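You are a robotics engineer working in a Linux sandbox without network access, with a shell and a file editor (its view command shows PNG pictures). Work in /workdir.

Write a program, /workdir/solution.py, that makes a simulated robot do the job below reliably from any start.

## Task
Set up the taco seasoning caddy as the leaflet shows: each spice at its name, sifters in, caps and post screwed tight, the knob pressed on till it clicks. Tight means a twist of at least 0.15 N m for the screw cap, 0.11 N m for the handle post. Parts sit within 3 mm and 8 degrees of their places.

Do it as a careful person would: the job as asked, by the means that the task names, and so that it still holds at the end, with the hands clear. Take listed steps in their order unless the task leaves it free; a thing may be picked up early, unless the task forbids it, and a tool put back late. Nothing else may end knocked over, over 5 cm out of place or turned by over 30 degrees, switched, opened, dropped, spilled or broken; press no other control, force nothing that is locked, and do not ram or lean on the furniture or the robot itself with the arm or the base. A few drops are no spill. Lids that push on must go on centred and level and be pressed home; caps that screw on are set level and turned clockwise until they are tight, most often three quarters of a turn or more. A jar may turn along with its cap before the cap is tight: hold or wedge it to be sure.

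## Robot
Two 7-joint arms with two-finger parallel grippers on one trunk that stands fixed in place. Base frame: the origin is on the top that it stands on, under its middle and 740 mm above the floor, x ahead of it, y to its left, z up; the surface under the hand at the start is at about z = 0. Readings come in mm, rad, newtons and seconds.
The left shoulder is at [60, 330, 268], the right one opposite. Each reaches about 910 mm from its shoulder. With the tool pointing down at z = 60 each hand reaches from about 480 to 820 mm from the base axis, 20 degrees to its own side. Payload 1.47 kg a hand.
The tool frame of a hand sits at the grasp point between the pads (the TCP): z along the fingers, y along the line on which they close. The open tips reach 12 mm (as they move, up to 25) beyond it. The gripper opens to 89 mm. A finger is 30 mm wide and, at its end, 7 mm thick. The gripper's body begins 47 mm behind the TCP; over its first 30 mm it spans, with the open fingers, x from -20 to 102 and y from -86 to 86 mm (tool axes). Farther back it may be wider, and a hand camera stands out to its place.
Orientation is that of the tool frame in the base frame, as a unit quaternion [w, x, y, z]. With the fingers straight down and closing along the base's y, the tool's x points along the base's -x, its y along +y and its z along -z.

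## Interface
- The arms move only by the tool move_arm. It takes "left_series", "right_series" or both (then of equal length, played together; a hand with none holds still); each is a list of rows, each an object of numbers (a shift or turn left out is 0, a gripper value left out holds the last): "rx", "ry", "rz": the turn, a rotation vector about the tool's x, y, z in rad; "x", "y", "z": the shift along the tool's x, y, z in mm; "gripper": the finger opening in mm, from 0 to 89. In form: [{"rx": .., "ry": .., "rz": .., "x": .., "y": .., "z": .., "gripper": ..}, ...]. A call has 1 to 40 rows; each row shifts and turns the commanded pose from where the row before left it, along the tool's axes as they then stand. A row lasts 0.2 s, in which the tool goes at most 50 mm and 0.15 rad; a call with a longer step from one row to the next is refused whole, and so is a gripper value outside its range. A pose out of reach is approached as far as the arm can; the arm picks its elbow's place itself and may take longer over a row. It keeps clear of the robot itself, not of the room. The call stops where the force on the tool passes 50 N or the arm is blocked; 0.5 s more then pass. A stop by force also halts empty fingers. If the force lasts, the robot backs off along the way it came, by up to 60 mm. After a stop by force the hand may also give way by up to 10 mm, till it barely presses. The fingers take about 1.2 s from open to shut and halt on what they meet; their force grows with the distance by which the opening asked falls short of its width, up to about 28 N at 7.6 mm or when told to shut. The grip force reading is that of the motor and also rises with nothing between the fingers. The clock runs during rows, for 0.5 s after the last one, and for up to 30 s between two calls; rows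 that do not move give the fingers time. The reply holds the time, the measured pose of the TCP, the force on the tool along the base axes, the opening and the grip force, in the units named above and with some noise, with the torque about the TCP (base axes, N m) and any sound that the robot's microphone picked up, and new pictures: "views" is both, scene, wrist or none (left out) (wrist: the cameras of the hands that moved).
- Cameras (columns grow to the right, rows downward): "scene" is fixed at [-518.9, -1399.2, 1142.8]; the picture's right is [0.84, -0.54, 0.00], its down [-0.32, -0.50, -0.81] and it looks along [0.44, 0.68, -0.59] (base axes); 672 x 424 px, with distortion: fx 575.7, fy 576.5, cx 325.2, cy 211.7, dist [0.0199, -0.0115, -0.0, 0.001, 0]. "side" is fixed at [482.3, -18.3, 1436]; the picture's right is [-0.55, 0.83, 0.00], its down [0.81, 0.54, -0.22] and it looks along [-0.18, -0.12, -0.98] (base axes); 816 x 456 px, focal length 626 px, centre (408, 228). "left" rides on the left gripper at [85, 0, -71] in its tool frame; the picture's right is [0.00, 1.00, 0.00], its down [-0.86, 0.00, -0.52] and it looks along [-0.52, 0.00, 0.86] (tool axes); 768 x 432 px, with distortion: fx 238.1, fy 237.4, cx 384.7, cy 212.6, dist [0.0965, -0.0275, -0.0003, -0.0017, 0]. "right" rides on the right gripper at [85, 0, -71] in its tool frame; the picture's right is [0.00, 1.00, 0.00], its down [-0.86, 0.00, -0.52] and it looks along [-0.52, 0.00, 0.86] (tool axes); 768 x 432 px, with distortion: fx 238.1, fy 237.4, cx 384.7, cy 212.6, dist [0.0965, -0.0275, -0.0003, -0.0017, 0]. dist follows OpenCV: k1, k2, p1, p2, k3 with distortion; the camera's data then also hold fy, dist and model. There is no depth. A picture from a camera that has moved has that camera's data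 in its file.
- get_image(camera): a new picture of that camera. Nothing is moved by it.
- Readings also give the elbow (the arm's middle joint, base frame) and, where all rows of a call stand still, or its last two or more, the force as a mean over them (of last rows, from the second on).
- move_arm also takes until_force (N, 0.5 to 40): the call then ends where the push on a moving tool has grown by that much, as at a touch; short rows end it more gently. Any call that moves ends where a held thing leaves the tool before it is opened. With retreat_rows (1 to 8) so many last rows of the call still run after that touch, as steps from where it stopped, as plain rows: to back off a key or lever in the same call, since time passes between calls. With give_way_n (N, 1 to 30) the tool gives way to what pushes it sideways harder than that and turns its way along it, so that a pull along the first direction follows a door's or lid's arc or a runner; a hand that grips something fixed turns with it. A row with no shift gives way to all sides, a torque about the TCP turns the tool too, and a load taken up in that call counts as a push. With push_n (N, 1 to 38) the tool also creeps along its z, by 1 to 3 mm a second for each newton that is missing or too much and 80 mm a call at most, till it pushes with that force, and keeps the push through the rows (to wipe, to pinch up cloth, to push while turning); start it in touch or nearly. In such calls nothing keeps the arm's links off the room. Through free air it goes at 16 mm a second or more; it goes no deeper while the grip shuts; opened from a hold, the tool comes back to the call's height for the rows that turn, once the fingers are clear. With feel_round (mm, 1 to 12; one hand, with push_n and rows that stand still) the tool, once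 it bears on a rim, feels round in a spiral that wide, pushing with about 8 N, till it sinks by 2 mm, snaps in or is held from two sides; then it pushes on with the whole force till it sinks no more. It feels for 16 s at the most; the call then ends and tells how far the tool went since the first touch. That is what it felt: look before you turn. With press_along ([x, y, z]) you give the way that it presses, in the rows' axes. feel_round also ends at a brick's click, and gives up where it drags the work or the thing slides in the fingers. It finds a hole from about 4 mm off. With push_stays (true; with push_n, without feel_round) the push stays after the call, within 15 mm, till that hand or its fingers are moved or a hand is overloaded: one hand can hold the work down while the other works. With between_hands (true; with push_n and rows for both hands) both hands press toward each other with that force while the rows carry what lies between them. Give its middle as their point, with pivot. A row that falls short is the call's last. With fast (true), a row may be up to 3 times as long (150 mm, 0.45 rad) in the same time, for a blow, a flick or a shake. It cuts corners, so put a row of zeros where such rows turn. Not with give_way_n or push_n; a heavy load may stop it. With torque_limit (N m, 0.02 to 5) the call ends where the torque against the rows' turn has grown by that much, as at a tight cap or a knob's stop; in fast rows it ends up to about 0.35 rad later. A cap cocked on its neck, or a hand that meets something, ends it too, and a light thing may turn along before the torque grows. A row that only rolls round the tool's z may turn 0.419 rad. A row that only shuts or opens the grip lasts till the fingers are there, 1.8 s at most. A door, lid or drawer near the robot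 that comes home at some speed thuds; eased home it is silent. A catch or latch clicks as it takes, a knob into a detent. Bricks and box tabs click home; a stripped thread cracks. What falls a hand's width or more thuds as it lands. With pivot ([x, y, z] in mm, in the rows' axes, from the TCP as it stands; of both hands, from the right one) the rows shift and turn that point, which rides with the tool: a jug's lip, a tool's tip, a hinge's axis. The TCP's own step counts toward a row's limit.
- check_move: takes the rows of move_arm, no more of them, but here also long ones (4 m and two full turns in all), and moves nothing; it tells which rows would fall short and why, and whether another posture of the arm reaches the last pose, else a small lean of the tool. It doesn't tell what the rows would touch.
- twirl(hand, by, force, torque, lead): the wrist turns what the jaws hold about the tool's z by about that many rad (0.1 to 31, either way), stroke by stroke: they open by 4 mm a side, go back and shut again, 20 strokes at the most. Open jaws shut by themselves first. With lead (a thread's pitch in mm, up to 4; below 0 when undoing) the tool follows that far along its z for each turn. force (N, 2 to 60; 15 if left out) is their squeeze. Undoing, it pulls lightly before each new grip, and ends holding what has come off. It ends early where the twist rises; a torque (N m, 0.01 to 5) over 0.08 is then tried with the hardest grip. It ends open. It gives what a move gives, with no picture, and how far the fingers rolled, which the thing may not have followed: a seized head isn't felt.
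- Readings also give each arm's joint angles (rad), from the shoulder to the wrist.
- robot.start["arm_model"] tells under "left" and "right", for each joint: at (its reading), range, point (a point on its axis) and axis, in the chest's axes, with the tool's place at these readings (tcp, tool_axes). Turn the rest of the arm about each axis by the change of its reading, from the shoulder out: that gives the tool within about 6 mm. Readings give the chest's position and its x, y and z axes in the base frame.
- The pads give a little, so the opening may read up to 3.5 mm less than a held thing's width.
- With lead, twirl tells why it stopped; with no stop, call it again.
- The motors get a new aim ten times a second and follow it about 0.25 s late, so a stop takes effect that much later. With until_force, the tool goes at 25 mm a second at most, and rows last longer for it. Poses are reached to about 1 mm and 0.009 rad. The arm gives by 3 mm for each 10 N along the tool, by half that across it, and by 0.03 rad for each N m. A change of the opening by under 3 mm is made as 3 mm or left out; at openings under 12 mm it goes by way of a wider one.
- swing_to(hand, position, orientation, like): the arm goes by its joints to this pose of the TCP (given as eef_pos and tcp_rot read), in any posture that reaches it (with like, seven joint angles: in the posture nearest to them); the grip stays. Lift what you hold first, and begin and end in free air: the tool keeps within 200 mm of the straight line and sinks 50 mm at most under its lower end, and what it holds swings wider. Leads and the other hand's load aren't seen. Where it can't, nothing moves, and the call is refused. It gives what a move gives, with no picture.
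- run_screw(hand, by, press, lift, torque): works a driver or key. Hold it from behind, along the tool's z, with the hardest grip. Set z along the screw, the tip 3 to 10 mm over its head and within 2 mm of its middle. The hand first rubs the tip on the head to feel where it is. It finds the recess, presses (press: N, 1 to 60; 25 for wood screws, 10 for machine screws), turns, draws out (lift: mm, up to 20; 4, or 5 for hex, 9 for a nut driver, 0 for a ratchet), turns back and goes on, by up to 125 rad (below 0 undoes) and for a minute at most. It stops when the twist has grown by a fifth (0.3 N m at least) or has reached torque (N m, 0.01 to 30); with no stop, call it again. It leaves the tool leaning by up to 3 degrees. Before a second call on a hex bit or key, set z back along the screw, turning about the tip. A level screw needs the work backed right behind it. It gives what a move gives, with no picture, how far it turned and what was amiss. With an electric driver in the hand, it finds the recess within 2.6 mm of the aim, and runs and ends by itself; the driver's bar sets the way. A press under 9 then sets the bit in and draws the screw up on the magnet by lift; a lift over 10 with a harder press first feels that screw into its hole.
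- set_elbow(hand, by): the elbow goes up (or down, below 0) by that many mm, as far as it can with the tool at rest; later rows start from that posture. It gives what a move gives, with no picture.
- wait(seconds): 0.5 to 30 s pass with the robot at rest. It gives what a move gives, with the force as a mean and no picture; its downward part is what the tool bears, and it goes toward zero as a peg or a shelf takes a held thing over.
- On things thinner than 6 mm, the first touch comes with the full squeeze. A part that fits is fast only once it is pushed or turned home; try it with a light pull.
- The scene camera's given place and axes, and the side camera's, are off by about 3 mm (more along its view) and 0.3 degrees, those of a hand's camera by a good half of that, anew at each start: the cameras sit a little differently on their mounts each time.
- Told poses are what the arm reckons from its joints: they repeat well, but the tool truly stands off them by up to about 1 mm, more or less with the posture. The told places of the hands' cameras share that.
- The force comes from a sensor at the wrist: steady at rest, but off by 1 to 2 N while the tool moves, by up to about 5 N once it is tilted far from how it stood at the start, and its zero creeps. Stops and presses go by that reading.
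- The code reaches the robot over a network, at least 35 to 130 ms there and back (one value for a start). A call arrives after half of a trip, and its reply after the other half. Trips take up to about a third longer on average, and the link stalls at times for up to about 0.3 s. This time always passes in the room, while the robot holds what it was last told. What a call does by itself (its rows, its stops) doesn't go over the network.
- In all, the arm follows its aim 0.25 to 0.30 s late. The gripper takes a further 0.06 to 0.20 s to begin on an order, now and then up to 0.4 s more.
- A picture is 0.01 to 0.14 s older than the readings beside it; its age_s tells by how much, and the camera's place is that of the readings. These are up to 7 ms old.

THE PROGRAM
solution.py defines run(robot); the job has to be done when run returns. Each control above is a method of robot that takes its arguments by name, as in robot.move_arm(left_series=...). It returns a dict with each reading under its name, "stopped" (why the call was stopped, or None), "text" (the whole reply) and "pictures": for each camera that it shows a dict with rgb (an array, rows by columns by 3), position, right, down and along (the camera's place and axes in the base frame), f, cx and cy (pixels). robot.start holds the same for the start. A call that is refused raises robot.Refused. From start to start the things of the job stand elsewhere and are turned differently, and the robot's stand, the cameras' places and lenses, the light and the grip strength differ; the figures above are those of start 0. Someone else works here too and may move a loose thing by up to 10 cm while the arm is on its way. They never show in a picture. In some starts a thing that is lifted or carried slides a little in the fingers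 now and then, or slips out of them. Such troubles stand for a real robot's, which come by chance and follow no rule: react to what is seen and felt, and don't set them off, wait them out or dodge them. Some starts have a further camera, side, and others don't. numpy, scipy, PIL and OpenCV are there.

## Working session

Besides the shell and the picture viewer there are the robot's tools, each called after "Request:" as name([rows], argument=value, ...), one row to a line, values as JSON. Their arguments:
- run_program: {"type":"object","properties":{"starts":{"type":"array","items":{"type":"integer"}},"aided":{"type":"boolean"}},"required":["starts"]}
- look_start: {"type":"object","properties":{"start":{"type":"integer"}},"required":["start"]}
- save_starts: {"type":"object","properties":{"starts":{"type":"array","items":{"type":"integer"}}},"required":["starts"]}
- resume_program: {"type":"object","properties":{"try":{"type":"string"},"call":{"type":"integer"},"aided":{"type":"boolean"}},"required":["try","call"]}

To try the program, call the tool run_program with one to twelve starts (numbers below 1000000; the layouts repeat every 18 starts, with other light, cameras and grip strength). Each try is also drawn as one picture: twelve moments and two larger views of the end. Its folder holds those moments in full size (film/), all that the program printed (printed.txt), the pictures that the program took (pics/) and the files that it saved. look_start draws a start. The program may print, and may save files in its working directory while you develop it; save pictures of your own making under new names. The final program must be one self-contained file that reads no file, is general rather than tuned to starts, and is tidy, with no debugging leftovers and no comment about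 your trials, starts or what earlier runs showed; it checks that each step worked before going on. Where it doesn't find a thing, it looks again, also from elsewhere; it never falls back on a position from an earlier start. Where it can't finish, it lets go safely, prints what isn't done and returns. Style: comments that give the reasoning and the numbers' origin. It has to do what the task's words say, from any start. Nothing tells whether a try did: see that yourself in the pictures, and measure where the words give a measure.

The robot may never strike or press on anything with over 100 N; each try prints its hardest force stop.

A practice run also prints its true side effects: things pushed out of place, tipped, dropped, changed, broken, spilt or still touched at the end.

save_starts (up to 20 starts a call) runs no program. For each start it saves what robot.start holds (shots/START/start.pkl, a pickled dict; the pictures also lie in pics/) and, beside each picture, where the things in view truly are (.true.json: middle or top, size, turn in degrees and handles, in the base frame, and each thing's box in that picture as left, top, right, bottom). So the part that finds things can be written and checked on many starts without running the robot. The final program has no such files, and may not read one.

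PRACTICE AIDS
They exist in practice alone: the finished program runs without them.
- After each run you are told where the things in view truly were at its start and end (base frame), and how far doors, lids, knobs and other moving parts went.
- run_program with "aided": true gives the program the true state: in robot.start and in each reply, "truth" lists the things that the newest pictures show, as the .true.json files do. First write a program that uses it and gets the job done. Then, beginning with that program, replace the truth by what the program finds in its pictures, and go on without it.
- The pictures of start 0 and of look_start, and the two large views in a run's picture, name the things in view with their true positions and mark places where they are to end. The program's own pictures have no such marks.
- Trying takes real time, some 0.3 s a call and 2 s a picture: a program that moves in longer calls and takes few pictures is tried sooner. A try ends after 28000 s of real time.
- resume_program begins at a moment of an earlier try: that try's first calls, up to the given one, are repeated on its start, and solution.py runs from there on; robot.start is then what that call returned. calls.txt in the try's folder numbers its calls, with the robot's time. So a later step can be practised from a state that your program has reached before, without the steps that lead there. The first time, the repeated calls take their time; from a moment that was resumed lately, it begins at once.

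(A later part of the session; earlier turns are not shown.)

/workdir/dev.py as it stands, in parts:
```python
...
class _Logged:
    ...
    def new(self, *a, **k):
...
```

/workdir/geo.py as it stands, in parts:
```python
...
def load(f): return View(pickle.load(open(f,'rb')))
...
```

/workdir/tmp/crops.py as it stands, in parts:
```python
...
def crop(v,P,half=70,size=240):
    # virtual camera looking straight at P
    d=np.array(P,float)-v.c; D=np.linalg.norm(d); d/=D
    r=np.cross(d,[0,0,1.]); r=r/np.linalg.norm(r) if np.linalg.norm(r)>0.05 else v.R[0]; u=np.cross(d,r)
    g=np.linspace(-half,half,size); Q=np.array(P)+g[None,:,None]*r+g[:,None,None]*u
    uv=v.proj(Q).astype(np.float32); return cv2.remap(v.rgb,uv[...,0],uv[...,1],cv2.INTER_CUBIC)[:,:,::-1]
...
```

View /workdir/tmp/v.png

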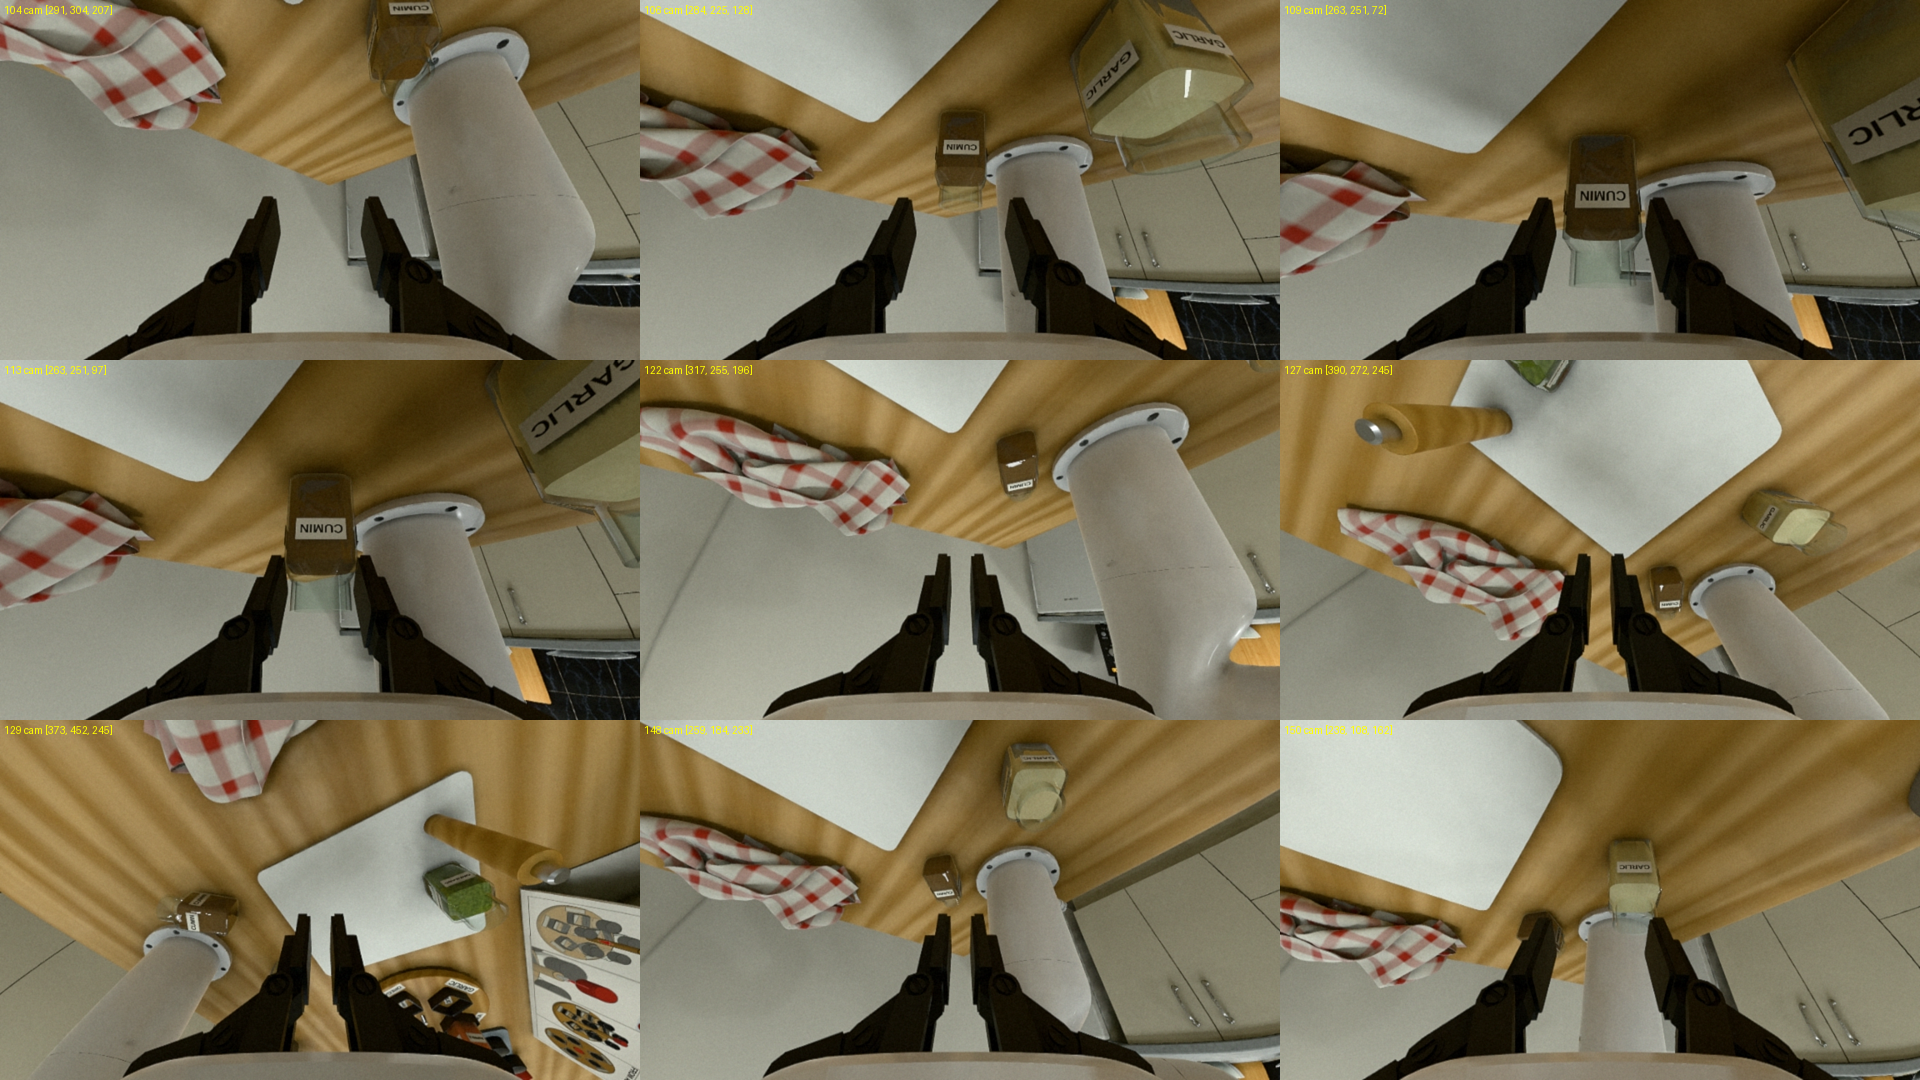

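```bash
cd /workdir && python3 - <<'E'
from PIL import Image, ImageDraw
import json
run='runs/032_start816882/pics/'
ids=[273,275,278,282,287,307,309,312,317]
W,H=560,315
M=Image.new('RGB',(W*3,H*3))
for k,i in enumerate(ids):
    im=Image.open(f'{run}{i:03d}_left.png').convert('RGB').resize((W,H))
    p=json.load(open(f'{run}{i:03d}_left.json'))
    ImageDraw.Draw(im).text((4,4),f"{i} cam {[round(v) for v in p['position']]}",fill=(255,255,0))
    M.paste(im,((k%3)*W,(k//3)*H))
M.save('tmp/v.png')
E
cat dev.py; cat tj.py; cat build.sh; cat fake.py | head -80
```

```text
# ================================================================ DEV ONLY
import sys, time, pickle, traceback, os, functools
_real_run = run
_st = dict(n=0, truth=None, job=None, t=0, pics=0)
np.set_printoptions(suppress=True, linewidth=220, precision=1)
def L(*a): print(f"[{_st['n']} {_st['t']:.0f}s]", *a, flush=True)
class _Logged:
    def __init__(s, r): s.r = r; s.start = r.start; s.Refused = r.Refused
    def __getattr__(s, name):
        def f(**kw):
            _st['n'] += 1
            try: rep = getattr(s.r, name)(**kw)
            except s.r.Refused as e:
                L('REFUSED', name, e, kw.get('position'), kw.get('like')); raise
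            if name == 'check_move':
                if 'fall short' in rep['text']: L('check', rep['text'][:150])
                return rep
            if name == 'get_image':
                _st['truth'] = rep.get('truth'); _st['pics'] += 1
                h = kw['camera']; p = dict(rep['pictures'][h]); p['rgb'] = cv2.imencode('.png', p['rgb'], [cv2.IMWRITE_PNG_COMPRESSION, 1])[1]
                job = _st['job']; arm = job.left if h == 'left' else job.right
                p.update(solids=[[q.__dict__ for q in l] for l in (job.room.fixed, job.room.mats.values())], leaflet=job.room.leaflet, joints=arm.joints, hand=h, tool=arm.tool, opening=arm.opening, truth=rep.get('truth'), mount=arm.camera.mount, wood=arm.camera.wood, caddy=job.room.caddy,
                         held=arm.held and (arm.held[0].name, arm.held[1]), parts=[(q.kind.name, q.name, q.T, q in job.room.mounted) for q in job.room.parts])
                pickle.dump(p, open(f"s{_st['n']:04d}.pkl", 'wb'))
                return rep
            _st['t'] = rep['t']
            h = kw.get('hand') or ('left' if 'left_series' in kw else 'right')
            extra = [l for l in rep['text'].split('\n') if not l.startswith(('t:', 'left_', 'right_', 'chest', 'left joints', 'right joints'))]
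            extra = ' '.join(extra).replace("the force on the tool changed by as much as was asked; the commanded pose now lies on the row's line, as far along as the tool got", 'TOUCH')
            opts = {k: v for k, v in kw.items() if k not in ('left_series', 'right_series', 'hand', 'position', 'orientation', 'like')}
            n = len(kw.get(h + '_series', []))
            L('   .', h[0], name[:5], n or '', opts or '', rep[h + '_eef_pos'], 'F', rep[h + '_wrist_force'], 'w', rep[h + '_gripper_width'], 'j3,7', rep[h + '_joint angles'][2::4], extra)
            return rep
        return f
def _near(part):
    key = {'shaker': 'shaker', 'sifter': 'sifter', 'cap': 'cap', 'post': 'post'}.get(part.kind.name)
    c = [t for t in (_st['truth'] or []) if key and key in t['name']]
    if not c: return ''
    t = min(c, key=lambda t: norm(part.centre - t['centre']))
    return f"err {part.centre - t['centre']} {t['name'].split()[0]} tilt {t['tilt']}"
def _hook(cls, name, after):
    old = getattr(cls, name)
    def new(self, *a, **k):
        t0 = time.process_time()
        try: r = old(self, *a, **k)
        except Trouble as e:
            if not getattr(e, 'told', 0): L('TROUBLE in', name, e); e.told = 1
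            raise
        dt = time.process_time() - t0
        msg = after(self, r, *a, **k)
        if msg: L(name, msg, f'({dt:.1f}s)' if dt > 1 else '')
        return r
    setattr(cls, name, new)
def _c(room): return f'{room.caddy[:2, 3].round(2).tolist()} {bearing(room.caddy[:, 0]) / DEG:.2f}'
def _plan(p): return None if p is None else f"at {p[0][:3, 3]} yaw {bearing(p[0][:, 0]) / DEG:.0f} slant {180 - tilt(p[0]) / DEG:.0f} play {p[1]} straight {p[2]}"
_hook(Scout, 'refit', lambda s, r, part, model, shots: f"{part.name} {part.centre} tilt {tilt(part.T) / DEG:.1f} q {part.quality:.2f} last {support(model, part.T[None], shots[-1:])[0][0]:.2f} {_near(part)}"
      + (f' tints {(part.tints(shots) * 100).round()}' if part.kind is SHAKER else ''))
_hook(Scout, 'follow_caddy', lambda s, r, shots: f"{r} {_c(s.room)} q {support(CADDY, s.room.caddy[None], shots)[0][0]:.2f}")
_hook(Scout, 'calibrate', lambda s, r, arm, angles: f"{arm.name} {_c(s.room)} q {support(CADDY, s.room.caddy[None], r)[0][0]:.2f} {arm.camera.mount[:3, 3]}")
_hook(Scout, 'take_stock', lambda s, r, shots, kinds, sides: ' '.join(f"{p.name[:4]}{p.centre.round().astype(int).tolist()}/{tilt(p.T) / DEG:.0f}/r{p.rating:.0f}".replace(' ', '') for p in s.room.parts if p.kind in kinds and p not in s.room.mounted) + '.')
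_hook(Scout, 'find_furniture', lambda s, r, shots: f'{r}')
_hook(Planner, 'rescue', lambda s, r, arm, part: f'{arm.name} {part.name} {part.centre} axis {part.T[:3, 2] * 10} {r and (r[0][:3, 3], r[0][:3, 2] * 10, r[0][:3, 1] * 10, round(float(r[1])), r[2])}')
_hook(Job, 'choose', lambda s, r, *a: f"== {r[0].name}: {r[1].name} {r[1].centre} {r[2].name} {_plan(r[3])}" if r else 'NONE')
_hook(Worker, 'plan', lambda s, r, part, slot, near=None: near is not None and f'{part.name} axis {part.T[:3, 2] * 10} x {part.T[:3, 0] * 10} {_plan(r)}')
_hook(Worker, 'take_hold', lambda s, r, part: f"{part.name} foot {s.arm.held[1][:3, 3]} lean {lean_of(s.arm.held[1]) / DEG:.1f}")
_hook(Worker, 'check_hold', lambda s, r, shot: f"foot {s.arm.held[1][:3, 3]} q {support(s.arm.held[0].kind.model, s.arm.held[0].T[None], [shot])[0][0]:.2f} {_near(s.arm.held[0])}")
_hook(Worker, 'insert', lambda s, r, slot: f"{slot.kind.name} foot at {s.foot() - slot.seats(slot.kind.rest)[0][:3, 3]}")
_old_best = best_fit
def best_fit(kind, model, seeds, shots, *a, **k):
    p = _old_best(kind, model, seeds, shots, *a, **k)
    f = sys._getframe(1)
    if f.f_code.co_name == 'sitting':
        L('seat', f.f_back.f_code.co_name, f.f_back.f_back.f_code.co_name, kind.name, 'off', (p.T - f.f_locals['there'])[:3, 3], f'tilt {tilt(p.T) / DEG:.1f} q {p.quality:.2f} rating {p.rating:.1f} n {len(shots)}', _near(p))
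    return p
for _n in ('rescue', 'pick', 'press', 'screw', 'carry', 'inspect', 'fasten', 'free_hand'): _hook(Worker, _n, lambda *a, **k: None)
for _n in ('look_again', 'advance', 'survey', 'search_all', 'leave'): _hook(Job, _n, lambda *a, **k: None)
_old_read = read_pockets
def read_pockets(c, shots):
    r = _old_read(c, shots); L('read_pockets', [round(bearing((c @ POCKETS[k])[:, 0]) / DEG / 36) % 10 for k in r[0].values()] == [5, 9, 7, 1, 3], round(r[1], 2)); return r
_old_init = Job.__init__
def _init(self, robot): _st['job'] = self; _old_init(self, robot)
Job.__init__ = _init
def _traced(f):
    def g(self):
        try: return f(self)
        except Trouble: raise
        except Exception: traceback.print_exc(file=sys.stdout); raise
    return g
def run(robot):
    out = sys.stdout; sys.stdout = open('log.txt', 'w'); t0 = time.time()
    for _n in ('run', 'leave'): setattr(Job, _n, _traced(getattr(Job, _n)))
    try: _real_run(_Logged(robot))
    except BaseException: traceback.print_exc(file=sys.stdout)
    L('END', f'cpu {time.process_time():.0f} real {time.time() - t0:.0f} pics {_st["pics"]} MB {__import__("resource").getrusage(0).ru_maxrss // 1024}')
    sys.stdout.flush(); sys.stdout = out
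    lines = open('log.txt').read().split('\n')
    print(' | '.join(l[:90] for l in lines[-3:]), 'troubles', sum('TROUBLE' in l for l in lines))

if os.path.exists('/workdir/devexp.py'): exec(open('/workdir/devexp.py').read())
# rebuild a Job offline from a dev run's shot file
from tl import *
import types, os, re
def rawshot(f):
    p=pickle.load(open(f,'rb')); p['rgb']=cv2.imdecode(p['rgb'],cv2.IMREAD_COLOR); return p
def shot(f,cam=None):
    p=rawshot(f)
    if cam is None: cam=Camera(); cam.mount=p['mount']; cam.wood=p['wood']
    s=Shot(p,cam,p['tool'],p['opening']); s.p=p; s.truth=p['truth']; s.name=f; return s
def set_tool(job,h,T,q=None,opening=None):
    arm=job.left if h=='left' else job.right; x,y,z,w=Rotation.from_matrix(T[:3,:3]).as_quat()
    arm.readings[h+'_eef_pos']=T[:3,3]; arm.readings[h+'_tcp_rot']=[w,x,y,z]; arm.aim=T
    arm.readings[h+'_joint angles']=arm.solve(T,roll=3.1) if q is None else q
    if opening is not None: arm.readings[h+'_gripper_width']=opening
    return arm
def job_at(run,n):
    st=pickle.load(open('shots/0/start.pkl','rb')); job=Job(types.SimpleNamespace(start=st,Refused=Exception))
    fs=sorted(glob.glob(run+'/s[0-9]*.pkl')); f=[x for x in fs if int(x[-8:-4])<=n][-1]; p=rawshot(f)
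    if 'solids' in p:
        def mk(d):
            s=Solid.__new__(Solid); s.__dict__.update(d); return s
        job.room.fixed,job.room.mats=[[mk(d) for d in l] for l in p['solids']]; job.room.leaflet=p['leaflet']; job.room.mats=dict(zip((1,-1),job.room.mats))
    else: job.scout.find_furniture([shot(x) for x in fs[:10]])
    job.room.caddy=p['caddy']
    for k,name,T,m in p['parts']:
        part=Part({q.name:q for q in KINDS}[k],T); part.name=name; job.room.parts.append(part)
        if m: job.room.mounted[part]=np.linalg.inv(p['caddy'])@T
    set_tool(job,p['hand'],p['tool'],p.get('joints'),p['opening'])
    return job,p
#!/bin/bash
# ./build.sh -> sol.py ; ./build.sh dev -> solution.py with logging ; ./build.sh final -> clean solution.py
cd /workdir; cat src/[0-9]*.py > sol.py
[ "$1" = dev ] && cat sol.py dev.py > solution.py
[ "$1" = final ] && cp sol.py solution.py
python3 -c "import sol" && python3 -m pyflakes sol.py 2>/dev/null; true
# kinematic stand-in for the robot: runs Worker.pick / lay_down / carry without pictures
from tj import *
class Fake:
    Refused=type('R',(Exception,),{})
    def __init__(s,job): s.job=job; s.worst={}; s.q={}
    def note(s,arm,T):
        room=s.job.room; but=[s.part]
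        c=clearance(hand_balls(arm.opening),T,room.things(but)+room.ground())[0]; s.worst['clear']=min(s.worst.get('clear',99),c)
        if c<-1: import traceback; print('   HIT',round(c,1),T[:3,3].round(),[f.name for f in traceback.extract_stack()[-8:-4]])
    def put(s,arm,T,q):
        x,y,z,w=Rotation.from_matrix(T[:3,:3]).as_quat(); h=arm.name
        return {h+'_eef_pos':T[:3,3].copy(),h+'_tcp_rot':[w,x,y,z],h+'_joint angles':q,'text':'','stopped':None}
    def move_arm(s,**k):
        h='left' if 'left_series' in k else 'right'; arm=getattr(s.job,h); T=arm.tool; q=arm.joints; w=arm.opening
        for r in k[h+'_series']:
            T=T@pose([r.get(a,0) for a in 'xyz'],turn([r.get('r'+a,0) for a in 'xyz'])); w=r.get('gripper',w)
            q2=arm.solve(T,q,3.1)
            if q2 is None: s.worst['lost']=s.worst.get('lost',0)+1
            else: q=q2
            if 'until_force' not in k: s.note(arm,T)
        rep=s.put(arm,T,q); rep[h+'_gripper_width']=max(w,s.part.kind.width); return rep
    def check_move(s,**k): return {'text':'every row is in reach'}
    def swing_to(s,hand,position,orientation,like):
        arm=getattr(s.job,hand); w,x,y,z=orientation; return s.put(arm,pose(position,Rotation.from_quat((x,y,z,w)).as_matrix()),np.array(like))
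def chain(job,part,arm,slot):
    f=Fake(job); f.part=part; arm.robot=f; arm.look=lambda:None; job.scout.refit=lambda *a:None
    w=job.workers[arm]; out=[]; t=time.time(); set_tool(job,arm.name,pointing((300,arm.side*580,240),arm.side*30*DEG),opening=60)
    def feel(shift,force): arm.move(shifted(arm.aim,(-20*UP if arm.held else shift))); return False
    arm.feel=feel
    try:
      for step in range(6):
        plan=w.plan(part,slot)
        if plan is None: raise Trouble('NONE')
        straight=w.pick(part,slot,plan); T=arm.tool; grasp=arm.held[1]
        out.append(f"L{lean_of(grasp)/DEG:.0f} sl{180-tilt(T)/DEG:.0f} j{arm.joints[6]:.1f}")
        if straight:
            w.carry([shifted(g,(part.kind.rim+14-part.kind.rest)*UP) for g in w.planner.settings(arm,part,grasp,slot.seats(part.kind.rest),slot.beside,gap=-2)])
            arm.held=None; job.scout.park(arm)
            return True,out+[str({k:round(float(v),1) for k,v in f.worst.items()})],time.time()-t
        w.lay_down(); out[-1]+=f" >{part.centre[:2].round()} t{tilt(part.T)/DEG:.0f} j{arm.joints[6]:.1f}"
        part.T=shifted(part.T,(job.room.height(part.centre[:2])[0]-part.hull[:,2].min())*UP)
        if tilt(part.T)<0.8: part.T=pose((*part.centre[:2],job.room.height(part.centre[:2])[0]),about_z(bearing(part.T[:,1])))
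        n=len(job.scout.views(arm,arm.tool[:3,3]*(1,1,0))),len(job.scout.scan(arm))
        if n!=(2,5): out[-1]+=f' views{n}'
    except Trouble as e: out.append(str(e))
    return False,out,time.time()-t
```

View /workdir/tmp/v.png

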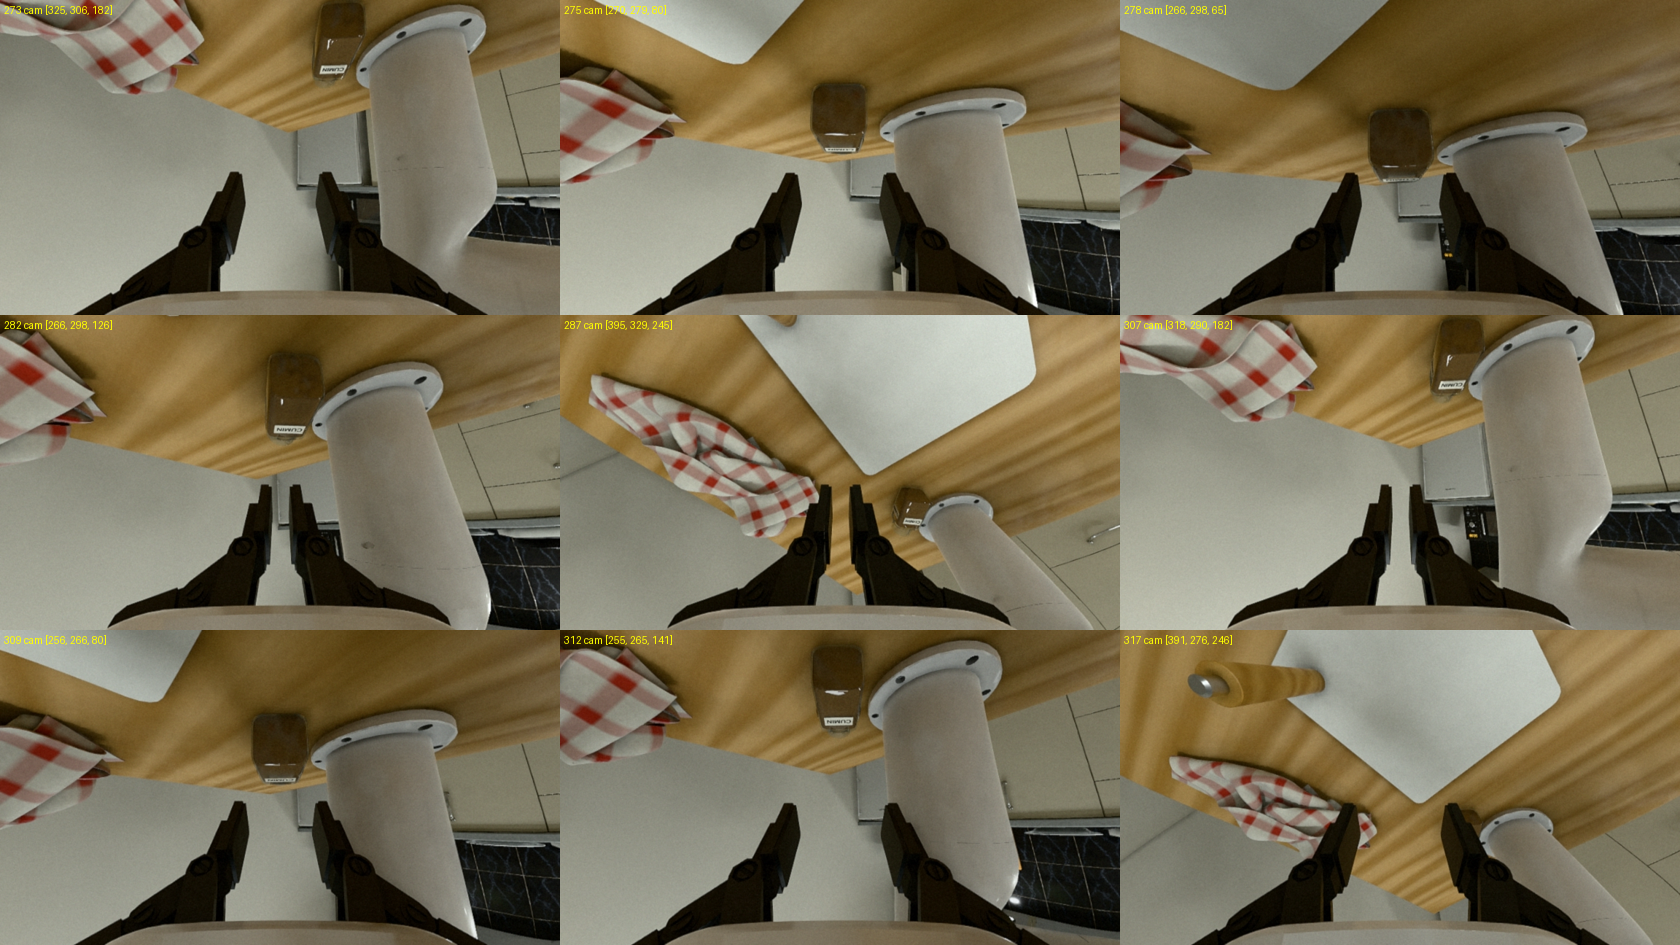

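```bash
cd /workdir && for d in runs/02[4-9]* runs/03*; do s=$(grep -c "slid\|slipped" $d/printed.txt $d/log.txt 2>/dev/null | awk -F: '{s+=$2} END{print s}'); e=$( (cat $d/log.txt 2>/dev/null; cat $d/printed.txt) | grep -m1 "Stopped\|is set up" | cut -c1-80); echo "${d#runs/} slips=$s $e"; done; echo; cat t62.py; echo; cat t55.py | head -40; cat devexp.py 2>/dev/null | head -60
```

```text
024_start301582 slips=1 The caddy is set up.
024_start411343 slips=0 The caddy is set up.
024_start487649 slips=1 The caddy is set up.
024_start679944 slips=0 The caddy is set up.
024_start711124 slips=0 Stopped: the right hand fell 44 mm short
024_start737115 slips=1 The caddy is set up.
024_start755263 slips=0 The caddy is set up.
025_start711124 slips=0 
026_start711124 slips=0 
027_start117842 slips=1 Stopped: no post is to be found or grasped
027_start118282 slips=0 The caddy is set up.
027_start126864 slips=3 The caddy is set up.
027_start277887 slips=0 The caddy is set up.
027_start349425 slips=0 The caddy is set up.
027_start412079 slips=0 The caddy is set up.
027_start879380 slips=0 The caddy is set up.
028_start188851 slips=0 The caddy is set up.
028_start367094 slips=0 The caddy is set up.
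028_start455622 slips=1 Stopped: no shaker is to be found or grasped
028_start702931 slips=1 The caddy is set up.
028_start814193 slips=0 The caddy is set up.
028_start825059 slips=2 The caddy is set up.
028_start934127 slips=0 The caddy is set up.
029_start455622 slips=0 Stopped: no shaker is to be found or grasped
030_start455622 slips=0 Stopped: no shaker is to be found or grasped
031_start155370 slips=0 The caddy is set up.
031_start163520 slips=0 The caddy is set up.
031_start320132 slips=0 The caddy is set up.
031_start346017 slips=0 The caddy is set up.
031_start452482 slips=1 The caddy is set up.
031_start457768 slips=0 The caddy is set up.
031_start712833 slips=0 The caddy is set up.
032_start121779 slips=1 The caddy is set up.
032_start525079 slips=0 The caddy is set up.
032_start591502 slips=0 The caddy is set up.
032_start801635 slips=0 The caddy is set up.
032_start816882 slips=3 Stopped: no shaker is to be found or grasped
032_start818053 slips=0 The caddy is set up.
032_start843444 slips=2 The caddy is set up.

# Monte Carlo: a part near the wall
from fake import *
rng=np.random.default_rng(int(sys.argv[1])); N=int(sys.argv[2]); kinds=[KD[k] for k in sys.argv[3].split(',')]
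cnt={}
for it in range(N):
    run=rng.choice(['016_start0','016_start3','016_start8','016_start5','016_start7'])
    job,p=job_at('runs/'+run,50); room=job.room; kind=kinds[it%len(kinds)]
    room.parts=[q for q in room.parts if q.kind is POST and kind is SHAKER or KINDS.index(q.kind)>KINDS.index(kind)]; room.mounted={}
    a=Slot(room,POST,'p',np.eye(4)); slot=Slot(room,kind,'k',np.eye(4) if kind in (POST,KNOB) else POCKETS[0],a if kind is KNOB else None)
    if kind is KNOB: a.finish(Part(POST,np.eye(4)))
    part=Part(kind,np.eye(4)); room.parts.append(part); arm=job.left if kind in (SHAKER,POST) else job.right
    tl=rng.choice({SHAKER:[90,90,0],POST:[90],SIFTER:[0,180,67]}.get(kind,[0,180,90,90])); az=rng.uniform(0,6.3); R=about_z(az)@turn((0,tl*DEG,0))
    gap=rng.uniform(0,float(os.environ.get('G',70))); y=arm.side*rng.uniform(260,480)
    part.T=room.leaflet@pose((195-gap-(kind.hull@R[0]).max(),y,-(kind.hull@R[2]).min()),R)
    if os.environ.get('I') and str(it) not in os.environ['I'].split(','): continue
    for a_ in job.arms: set_tool(job,a_.name,pointing((300,a_.side*580,240),a_.side*30*DEG),opening=60)
    t=time.time(); r=None
    res='grasp' if job.workers[arm].plan(part,slot) else 'BAD' if not (r:=job.planner.rescue(arm,part)) else 'snatch' if r[2] is None else 'shove'
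    cnt[kind.name,res]=cnt.get((kind.name,res),0)+1
    if res!='grasp' or os.environ.get('V'): print(res,it,run[-1],kind.name,f'gap {gap:.0f} at {part.centre[:2].round()} reach {norm(part.centre[:2]-arm.base):.0f} tilt {tl} az {az/DEG:.0f}',r and r[2] is not None and r[2].round(),f'{time.time()-t:.1f}s',flush=True)
print(sorted(cnt.items()))

# Monte Carlo, quick: flat parts in the bare caddy's middle; is there a grasp or a rescue?
from fake import *
rng=np.random.default_rng(int(sys.argv[1])); N=int(sys.argv[2]); kinds=[KD[k] for k in sys.argv[3].split(',')]
cnt={}
for it in range(N):
    run=rng.choice(['016_start0','016_start3','016_start8','016_start5','016_start7'])
    job,p=job_at('runs/'+run,50); room=job.room; kind=kinds[it%len(kinds)]
    room.parts=[q for q in room.parts if q not in room.mounted and q.kind is not POST]; room.mounted={}
    a=Slot(room,POST,'p',np.eye(4)); slot=Slot(room,kind,'k',np.eye(4),a)
    if kind is KNOB: a.finish(Part(POST,np.eye(4)))
    part=next(q for q in room.parts if q.kind is kind)
    while True:
        r,a=rng.uniform(0,float(os.environ.get('R',45))),rng.uniform(0,6.3); xy=room.caddy[:2,3]+r*np.array([np.cos(a),np.sin(a)])
        tl=rng.choice([0,180,90,20,45,160,60,120]); az=rng.uniform(0,6.3)
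        R=about_z(az)@turn((0,tl*DEG,0))
        part.T=pose((*xy,22)-R@kind.middle*(1,1,0)-UP*(kind.hull@R[2]).min(),R)
        for up in range(0,9,2):
            pts=held_balls(part,shifted(part.T,up*UP)); pts=np.vstack([pts,np.c_[apply(shifted(part.T,up*UP),np.outer([kind.height/2],UP)),np.full(1,min(kind.radius,kind.height/2))]])
            if clearance(pts,np.eye(4),room.things([part]))[0]>-0.5: break
        else: continue
        part.T=shifted(part.T,up*UP); break
    if os.environ.get('I') and str(it) not in os.environ['I'].split(','): continue
    arm=job.right; set_tool(job,'right',pointing((300,-580,240),-30*DEG),opening=60); t=time.time()
    res='snatch' if job.planner.snatch(arm,part) else 'grasp' if job.workers[arm].plan(part,slot) else 'shove' if job.planner.shove(arm,part) else 'BAD'
    cnt[res]=cnt.get(res,0)+1
    if res=='BAD' or os.environ.get('V'): print(res,it,run[-1],kind.name,f'r{r:.0f} a{(a-bearing(room.caddy[:,0]))/DEG%72:.0f} tilt {tl} axis-radial {wrap(az-a)/DEG:.0f} up {up} z {part.centre[2]:.0f}',f'{time.time()-t:.1f}s',flush=True)
print(cnt)
# starts 3000-3999: the whole job, with parts let go at random points of their way
_k = int(os.getcwd().split('start')[-1])
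_rng = np.random.default_rng(_k)
if 3000 <= _k < 4000:
    _ins, _mv = Worker.insert, Arm.move
    def _insert(self, slot):
        self.arm.drop = _rng.random() < (0.45 if slot.kind in (POST, KNOB) else 0.22) and not getattr(slot, 'dropped', 0)
        slot.dropped = getattr(slot, 'dropped', 0) + self.arm.drop
        try: return _ins(self, slot)
        finally: self.arm.drop = False
    def _move(self, *way, **k):
        if not getattr(self, 'drop', False): return _mv(self, *way, **k)
        self.drop = False; rows = self.rows(way, 35)[:40]
        i = min(int(_rng.uniform(0.25, 1) * len(rows)), len(rows) - 1); part = self.held[0]
        i = max(i - 1, 0); rows[i]['gripper'] = float(part.kind.width + 8); self.held = None
        self.play(rows[:i + 2]); self.aim = self.tool; self.shut = False
        L('DROPPED', part.name, f'row {i}/{len(rows)}', self.tool[:3, 3])
        raise Trouble('dev drop')
    Worker.insert, Arm.move = _insert, _move

# starts 4000-4999: flat parts dropped into the bare caddy's middle and fished out with the rough pinch
if 4000 <= _k < 5000:
    def _run(self):
        self.survey(); room = self.room
        kinds = [KNOB] * 8 if _k % 2 else [SIFTER, CAP] * 5
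        if _k % 2: self.advance(POST)
        dead = set()
        for i, kind in enumerate(kinds):
            if kind in dead: continue
            try:
                c = self.choose(kind)
                if c is None: L('EXP no choice'); dead.add(kind); continue
                slot, part, arm, plan = c; w = self.use(arm); self.slot = None
                w.pick(part, slot, plan); grasp = arm.held[1]
                balls = np.vstack([hand_balls(kind.width + 9), held_balls(part, grasp)])
                for _ in range(3000):
                    r, a = (_rng.uniform(30, 38) if _k % 2 else _rng.uniform(5, 30)), _rng.uniform(0, 6.3)
                    T = pointing((0, 0, 0), _rng.uniform(0, 6.3), _rng.uniform(-50, 50) * DEG) @ pose(R=turn((_rng.uniform(-40, 40) * DEG, 0, 0)))
                    T = shifted(T, np.r_[room.caddy[:2, 3] + r * np.array([np.cos(a), np.sin(a)]), _rng.uniform(52, 70)] - apply(T @ grasp, kind.middle))
                    if 25 * DEG < tilt(T @ grasp) < 155 * DEG and clearance(balls, [T, backed(T, 25), backed(T, 55)], room.things([part]) + room.ground()).min() > 2 \
                            and arm.solve(T, roll=2.2) is not None and arm.solve(backed(T, 55), roll=2.2) is not None and w.bring(backed(T, 55)):
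                        arm.move(T, step=12); break
                w.let_go(); L('EXP dropped', kind.name, part.centre, tilt(part.T) / DEG)
            except Trouble as t: L('EXP trouble', t)
            for n in range(4):
                try:
                    self.slot = None; self.look_again(kind)
                    st = room.strays(kind)
                    L('EXP state', kind.name, [(p.centre, round(tilt(p.T) / DEG)) for p in st])
                    if not st: break
                    if self.planner.rescue(self.right, st[0]): self.use(self.right).rescue(st[0]); L('EXP rescued')
                    else:
                        c = self.choose(kind)
                        if not c: L('EXP stuck'); dead.add(kind); break
                        w = self.use(c[2]); w.pick(c[1], c[0], c[3]); w.lay_down(); L('EXP grasped')
                except Trouble as t: L('EXP trouble', t)
    Job.run = _run
```

```bash
cd /workdir && grep -n "class Kind" -A60 src/15_models.py | head -120; grep -n "def finger_reach" -A5 src/*.py
```

```text
48:class Kind:
49-    """One kind of part.
50-
51-    Its looks: model; tints, its colours as Shot.tint gives them; skin, the points at which to read
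52-    them, each with the way it faces (zero: any way); clear, the least edge support of a true find.
53-    Its grasp: width between the pads; pinch, the height on it that they close on; depth, how far
54-    the tips go past that; lean, the most the tool may lean against its axis when it is put in.
55-    Its seat, as heights of its foot over the table: rim, where it stops if it misses; rest, where
56-    it stops if it goes in, give or take slack; home, where it ends.
57-    Its thread: lead, and torque, 1.6 times the task's, which covers the sensor's error."""
58-
59-    def __init__(self, name, count, outline, height, skin, tints, **more):
60-        self.name, self.count, self.outline, self.height, self.tints = name, count, outline, height, np.array(tints)
61-        self.radius, self.square = outline[:, 0].max(), name == 'shaker'
62-        self.flat = height < 2 * self.radius
63-        self.skin = np.pad(skin, ((0, 0), (0, 6 - skin.shape[1])))
64-        self.hull = np.vstack([at_height(outline, 0), at_height(outline, height)])
65-        self.middle = np.array([0, 0, height / 2])
66-        self.__dict__.update(more)
67-
68-
69-FLIPPED = pose(R=turn((np.pi, 0, 0)))
70-CADDY = caddy_model()
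71-# The leaflet is a tent card, 418 wide; its face rises 300 mm at 62 degrees from its foot, the origin.
72-LEAFLET_HULL = np.array([(x, y, z) for y in (-209, 209) for x, z in ((0, 0), (141, 265), (195, 0))], float)
73-LEAFLET_FACE = pose(R=turn((0, -62 * DEG, 0))) @ pose((150, 0, 0))
74-LEAFLET = placed(marking(oblong(150, 209), 0, -1, spacing=15), LEAFLET_FACE)
75-MATS = {1: (130, 115), -1: (135, 115)}  # half sizes of the white mat, on the left, and of the blue one
76-SPICES = dict(CHILLI=(-0.57, 0.72, 0.26), PAPRIKA=(-0.37, 0.44, 0.68), CUMIN=(-0.49, 0.02, 0.15),
77-              GARLIC=(0.41, -0.21, -0.43), OREGANO=(-0.31, -0.37, 0.09))
78-
79-SHAKER = Kind('shaker', 5, oblong(21, 21, 5), 82, jar_skin(), list(SPICES.values()), model=jar_model(), clear=0.18,
80-              width=42, pinch=48, depth=10, lean=40 * DEG, rim=38, rest=22, home=22, slack=7)
81-SIFTER = Kind('sifter', 5, circle(17.2, 12), 13.5, at_height(circle(13, 9), 11), [(0.65, -0.25, -0.68)],
82-              model=sifter_model(), clear=0.28,
83-              width=33.5, pinch=10, depth=5, lean=40 * DEG, rim=104, rest=100.5, home=96.5, slack=2)
84-CAP = Kind('cap', 5, circle(21.5, 12), 23, at_height(circle(11, 9), 12), [(-1.3, -0.2, -0.59)],
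85-           model=np.vstack([prism(circle(21.4), 0.3, 23, 1, inner=(0, 0, 0.3)), underside(18.5, 0, 1)]), clear=0.36,
86-           width=42.5, pinch=13, depth=7, lean=45 * DEG, rim=108, rest=95.7, home=90, slack=4, torque=0.25, lead=3)
87-POST = Kind('post', 1, circle(11, 12), 137, grid((0,), (0,), np.linspace(20, 115, 9)),
88-            [(-0.27, 0.05, 0.41), (-0.95, 0.12, 1.0)],      # in the open, and in the shakers' shade
89-            model=np.vstack([prism(circle(10.9, 16), 0.5, 126.5, 0, (2, 1, 1), spacing=14),
90-                             prism(circle(4.8, 12), 127, 136.5, 0, (0, 1, 1), (0, 0, 1))]), clear=0.3,
91-            width=22, pinch=100, depth=17, lean=15 * DEG, rim=36.4, rest=26, home=22, slack=4, torque=0.18, lead=1.25)
92-# In the hand, the post's sides run along the fingers and say nothing; its shoulder and pin do.
93-POST_TOP = np.vstack([prism(circle(10.9), 120, 126.5, 0, (0, 0, 0), (0, 0, 1), 3), prism(circle(4.9, 16), 129, 135, 0, (0, 1, 0)),
94-                      prism(circle(3.3, 16), 136, 138, 0, (0, 0, 0), (0, 0, 1.5), 3)])
95-KNOB = Kind('knob', 1, circle(18, 12), 24, at_height(circle(10, 9), 12), [(-0.62, 0.99, 0.55)],
96-            model=np.vstack([prism(circle(18), 0, 24, 0), underside(5, 0, 1)]), clear=0.36,
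97-            width=36, pinch=13, depth=6, lean=40 * DEG, rim=159, rest=148.2, home=147, slack=4)
98-KINDS = (SHAKER, SIFTER, CAP, POST, KNOB)
99-
src/20_shot.py:13:def finger_reach(opening):
src/20_shot.py-14-    """How far the tips stand beyond the TCP: 12 mm when open, more as their 55 mm links swing in."""
src/20_shot.py-15-    return np.sqrt(55.0 ** 2 - (opening / 2 - 9.0) ** 2) - 30.0
src/20_shot.py-16-
src/20_shot.py-17-
src/20_shot.py-18-class Camera:
```

```bash
cd /workdir && cat runs/027_start117842/printed.txt; echo; cat runs/028_start455622/printed.txt; echo; grep -v "   \. " runs/030_start455622/log.txt | cut -c1-200 | head -40; ls runs/030_start455622 | head -20 | tr '\n' ' '; cat t31.py | head -30
```

```text
the cap is not where it was seen; looking again
the post does not sit right; looking again
the caddy is not where it was; looking again
the post slipped in the fingers; looking again
there is no way to grasp the post; looking again
the post is not where it was seen; looking again
the fingers shut to 0 mm, which is not the width of the post; looking again
no post is to be found or grasped; looking again
no post is to be found or grasped; looking again
the fingers shut to 0 mm, which is not the width of the post; looking again
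Stopped: no post is to be found or grasped
Not done: post, knob

the OREGANO slipped in the fingers; looking again
the pose of the OREGANO is unclear; looking again
the pose of the OREGANO is unclear; looking again
the pose of the OREGANO is unclear; looking again
the pose of the OREGANO is unclear; looking again
the pose of the OREGANO is unclear; looking again
the pose of the OREGANO is unclear; looking again
no shaker is to be found or grasped; looking again
no shaker is to be found or grasped; looking again
Stopped: no shaker is to be found or grasped
Not done: sifter of CHILLI, cap of CHILLI, sifter of PAPRIKA, cap of PAPRIKA, sifter of CUMIN, cap of CUMIN, sifter of GARLIC, cap of GARLIC, OREGANO, sifter of OREGANO, cap of OREGANO, post, knob

[23 263s] find_furniture True (2.5s)
[31 280s] calibrate right [344.39, -0.39] 35.89 q 0.39 [-0.7  0.1 -3.1] 
[40 296s] calibrate left [345.61, -0.12] 36.06 q 0.40 [ 0.5 -0.8  0.5] 
[40 296s] read_pockets True 0.73
[40 296s] take_stock PAPR[400,-40,62]/0/r11 GARL[399,40,62]/3/r11 OREG[409,192,30]/87/r10 CUMI[325,-60,64]/4/r9 CHIL[282,0,63]/2/r8 post[459,345,76]/0/r14. (11.0s)
[40 296s] take_stock sift[299,-353,14]/2/r13 sift[298,-203,15]/1/r13 sift[241,-289,14]/1/r12 sift[173,-227,7]/1/r9 sift[174,-147,8]/1/r9 cap[447,-190,19]/1/r14 cap[382,-190,19]/1/r13 cap[382,-265,19]/
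[40 296s] choose == OREGANO: OREGANO [409.3 192.2  30.1] left at [405.4 206.7  44.6] yaw -76 slant 27 play 14 straight False 
[44 331s] refit OREGANO [409.  192.3  28.6] tilt 87.8 q 0.56 last 0.56 err [ 1.  -0.7  0.6] oregano tilt 90 tints [ 0.  0.  1. 21. 62.] 
[44 331s] plan OREGANO axis [ 2.2 -9.7  0.4] x [  0.3  -0.3 -10. ] at [410.2 186.   42.6] yaw -77 slant 2 play 14 straight False 
[53 340s] refit OREGANO [409.  192.7  28. ] tilt 90.0 q 0.54 last 0.24 err [ 1.  -0.3  0. ] oregano tilt 90 tints [ 0.  0.  1. 10. 66.] 
[54 342s] take_hold OREGANO foot [-48.1   0.   13.3] lean 92.1 
[59 354s] TROUBLE in advance the OREGANO was set down for a better grasp
the OREGANO was set down for a better grasp; looking again
[79 374s] follow_caddy True [345.75, -0.45] 36.01 q 0.57 
[83 379s] follow_caddy True [345.72, -0.22] 36.03 q 0.55 
[83 379s] seat look_again new shaker off [ 1.1 -3.5 -0.1] tilt 2.8 q 0.10 rating 1.7 n 2 err [-72.5  21.6  -0.2] garlic tilt 0
[83 379s] take_stock OREG[585,323,22]/89/r16 post[458,345,75]/0/r19. (22.6s)
[83 379s] choose == OREGANO: OREGANO [584.5 322.8  21.6] left at [587.5 341.3  28.7] yaw -99 slant 59 play 14 straight True 
[87 410s] TROUBLE in refit the OREGANO is not where it was seen
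the OREGANO is not where it was seen; looking again
[112 436s] follow_caddy True [345.83, -0.4] 36.01 q 0.55 
[116 442s] follow_caddy True [345.81, -0.25] 36.01 q 0.56 
[116 442s] seat look_again new shaker off [ 1.9 -3.3 -0.8] tilt 2.6 q 0.10 rating 1.7 n 2 err [-71.8  21.5  -0.9] garlic tilt 0
[116 442s] take_stock OREG[679,307,21]/88/r18 post[458,345,75]/0/r19. (25.7s)
[116 442s] choose NONE 
[161 528s] take_stock OREG[679,307,20]/89/r13. (46.1s)
[161 528s] choose NONE 
[161 528s] rescue left OREGANO [678.8 306.6  20.5] axis [2.  9.8 0.3] None (1.7s)
[161 528s] TROUBLE in advance no shaker is to be found or grasped
no shaker is to be found or grasped; looking again
[178 578s] follow_caddy True [344.26, -0.37] 35.91 q 0.57 
[182 586s] follow_caddy True [344.34, -0.6] 35.90 q 0.60 
[182 586s] seat look_again new shaker off [ 3.8 -0.2  0.9] tilt 3.7 q 0.13 rating 2.6 n 2 err [-72.4  21.7   0.8] garlic tilt 0
[182 586s] take_stock OREG[679,307,20]/89/r13 sift[298,-203,14]/1/r17 sift[241,-289,14]/0/r15 sift[300,-352,18]/14/r14 sift[174,-147,7]/2/r13 sift[173,-227,7]/1/r12 cap[447,-190,19]/1/r22 cap[382,-190
[182 586s] choose NONE 
[227 675s] take_stock OREG[679,307,21]/89/r13. (41.1s)
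[227 675s] choose NONE 
[227 675s] rescue left OREGANO [679.  306.5  20.5] axis [2.1 9.8 0.2] None (1.8s)
[227 675s] TROUBLE in advance no shaker is to be found or grasped
no shaker is to be found or grasped; looking again
calls.txt film film.png log.txt pics printed.txt s0004.pkl s0006.pkl s0008.pkl s0010.pkl s0012.pkl s0015.pkl s0017.pkl s0019.pkl s0021.pkl s0023.pkl s0025.pkl s0027.pkl s0029.pkl s0031.pkl # Monte Carlo: a part fallen in among the shakers
from fake import *
rng=np.random.default_rng(int(sys.argv[1])); N=int(sys.argv[2]); kinds=[KD[k] for k in sys.argv[3].split(',')]
for it in range(N):
    run=rng.choice(['016_start0','016_start3','016_start8','016_start5','016_start7'])
    job,p=job_at('runs/'+run,50); room=job.room; kind=kinds[it%len(kinds)]
    room.parts=[q for q in room.parts if q not in room.mounted]; room.mounted={}
    slots=[]
    for k in range(5):
        a=Slot(room,SHAKER,'j%d'%k,POCKETS[k]); b=Slot(room,SIFTER,'s',POCKETS[k],a); slots+=[a,b,Slot(room,CAP,'c',POCKETS[k],b)]
    a=Slot(room,POST,'p',np.eye(4)); slots+=[a,Slot(room,KNOB,'k',np.eye(4),a)]; job.slots=slots
    for kk in KINDS:
        ss=[s for s in slots if s.kind is kk]; ps=[q for q in room.parts if q.kind is kk]; rng.shuffle(ss); rng.shuffle(ps)
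        ps+=[Part(kk,np.eye(4)) for _ in range(len(ss)-len(ps))]
        for s,q in list(zip(ss,ps))[:-1 if kk is kind else None]: s.fill(q,kk.home); s.done=True
        if kk is kind: slot,part=ss[-1],ps[len(ss)-1]; break
    arm=job.left if kind in (SHAKER,POST) else job.right
    if part not in room.parts: room.parts.append(part)
    while True:
        r,a=rng.uniform(0,float(os.environ.get('R',105))),rng.uniform(0,6.3); xy=room.caddy[:2,3]+r*np.array([np.cos(a),np.sin(a)])
        tl=rng.choice([20,25,30,80,100] if kind is POST else [0,180,90,20,45,160,60,120])
        R=about_z(rng.uniform(0,6.3))@turn((0,tl*DEG,0))
        part.T=pose((*xy,22)-R@kind.middle*(1,1,0)-UP*(kind.hull@R[2]).min(),R)
        for up in range(0,17,2):
            pts=held_balls(part,shifted(part.T,up*UP)); pts=np.vstack([pts,np.c_[apply(shifted(part.T,up*UP),np.outer(np.linspace(kind.radius,kind.height-kind.radius,12) if not kind.flat else [kind.height/2],UP)),np.full(1 if kind.flat else 12,min(kind.radius,kind.height/2))]])
            if clearance(pts,np.eye(4),room.things([part]))[0]>-0.5: break
        else: continue
        part.T=shifted(part.T,up*UP); break
    if os.environ.get('I') and str(it) not in os.environ['I'].split(','): continue
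    f=Fake(job); job.scout.refit=lambda *a:None; job.arm=arm; f.part=part; t=time.time()
```

```bash
cd /workdir && python3 - <<'E'
from PIL import Image
import glob
ims=[]
for r in ('027_start117842','028_start455622'):
    im=Image.open(f'runs/{r}/film.png').convert('RGB'); print(im.size)
    w,h=im.size
    ims.append(im.crop((0,int(h*0.6),w,h)))
M=Image.new('RGB',(ims[0].size[0],sum(i.size[1] for i in ims)))
y=0
for i in ims: M.paste(i,(0,y)); y+=i.size[1]
M.save('tmp/v.png'); print(M.size)
E
```

```text
(1280, 1000)
(1280, 1000)
(1280, 800)
```

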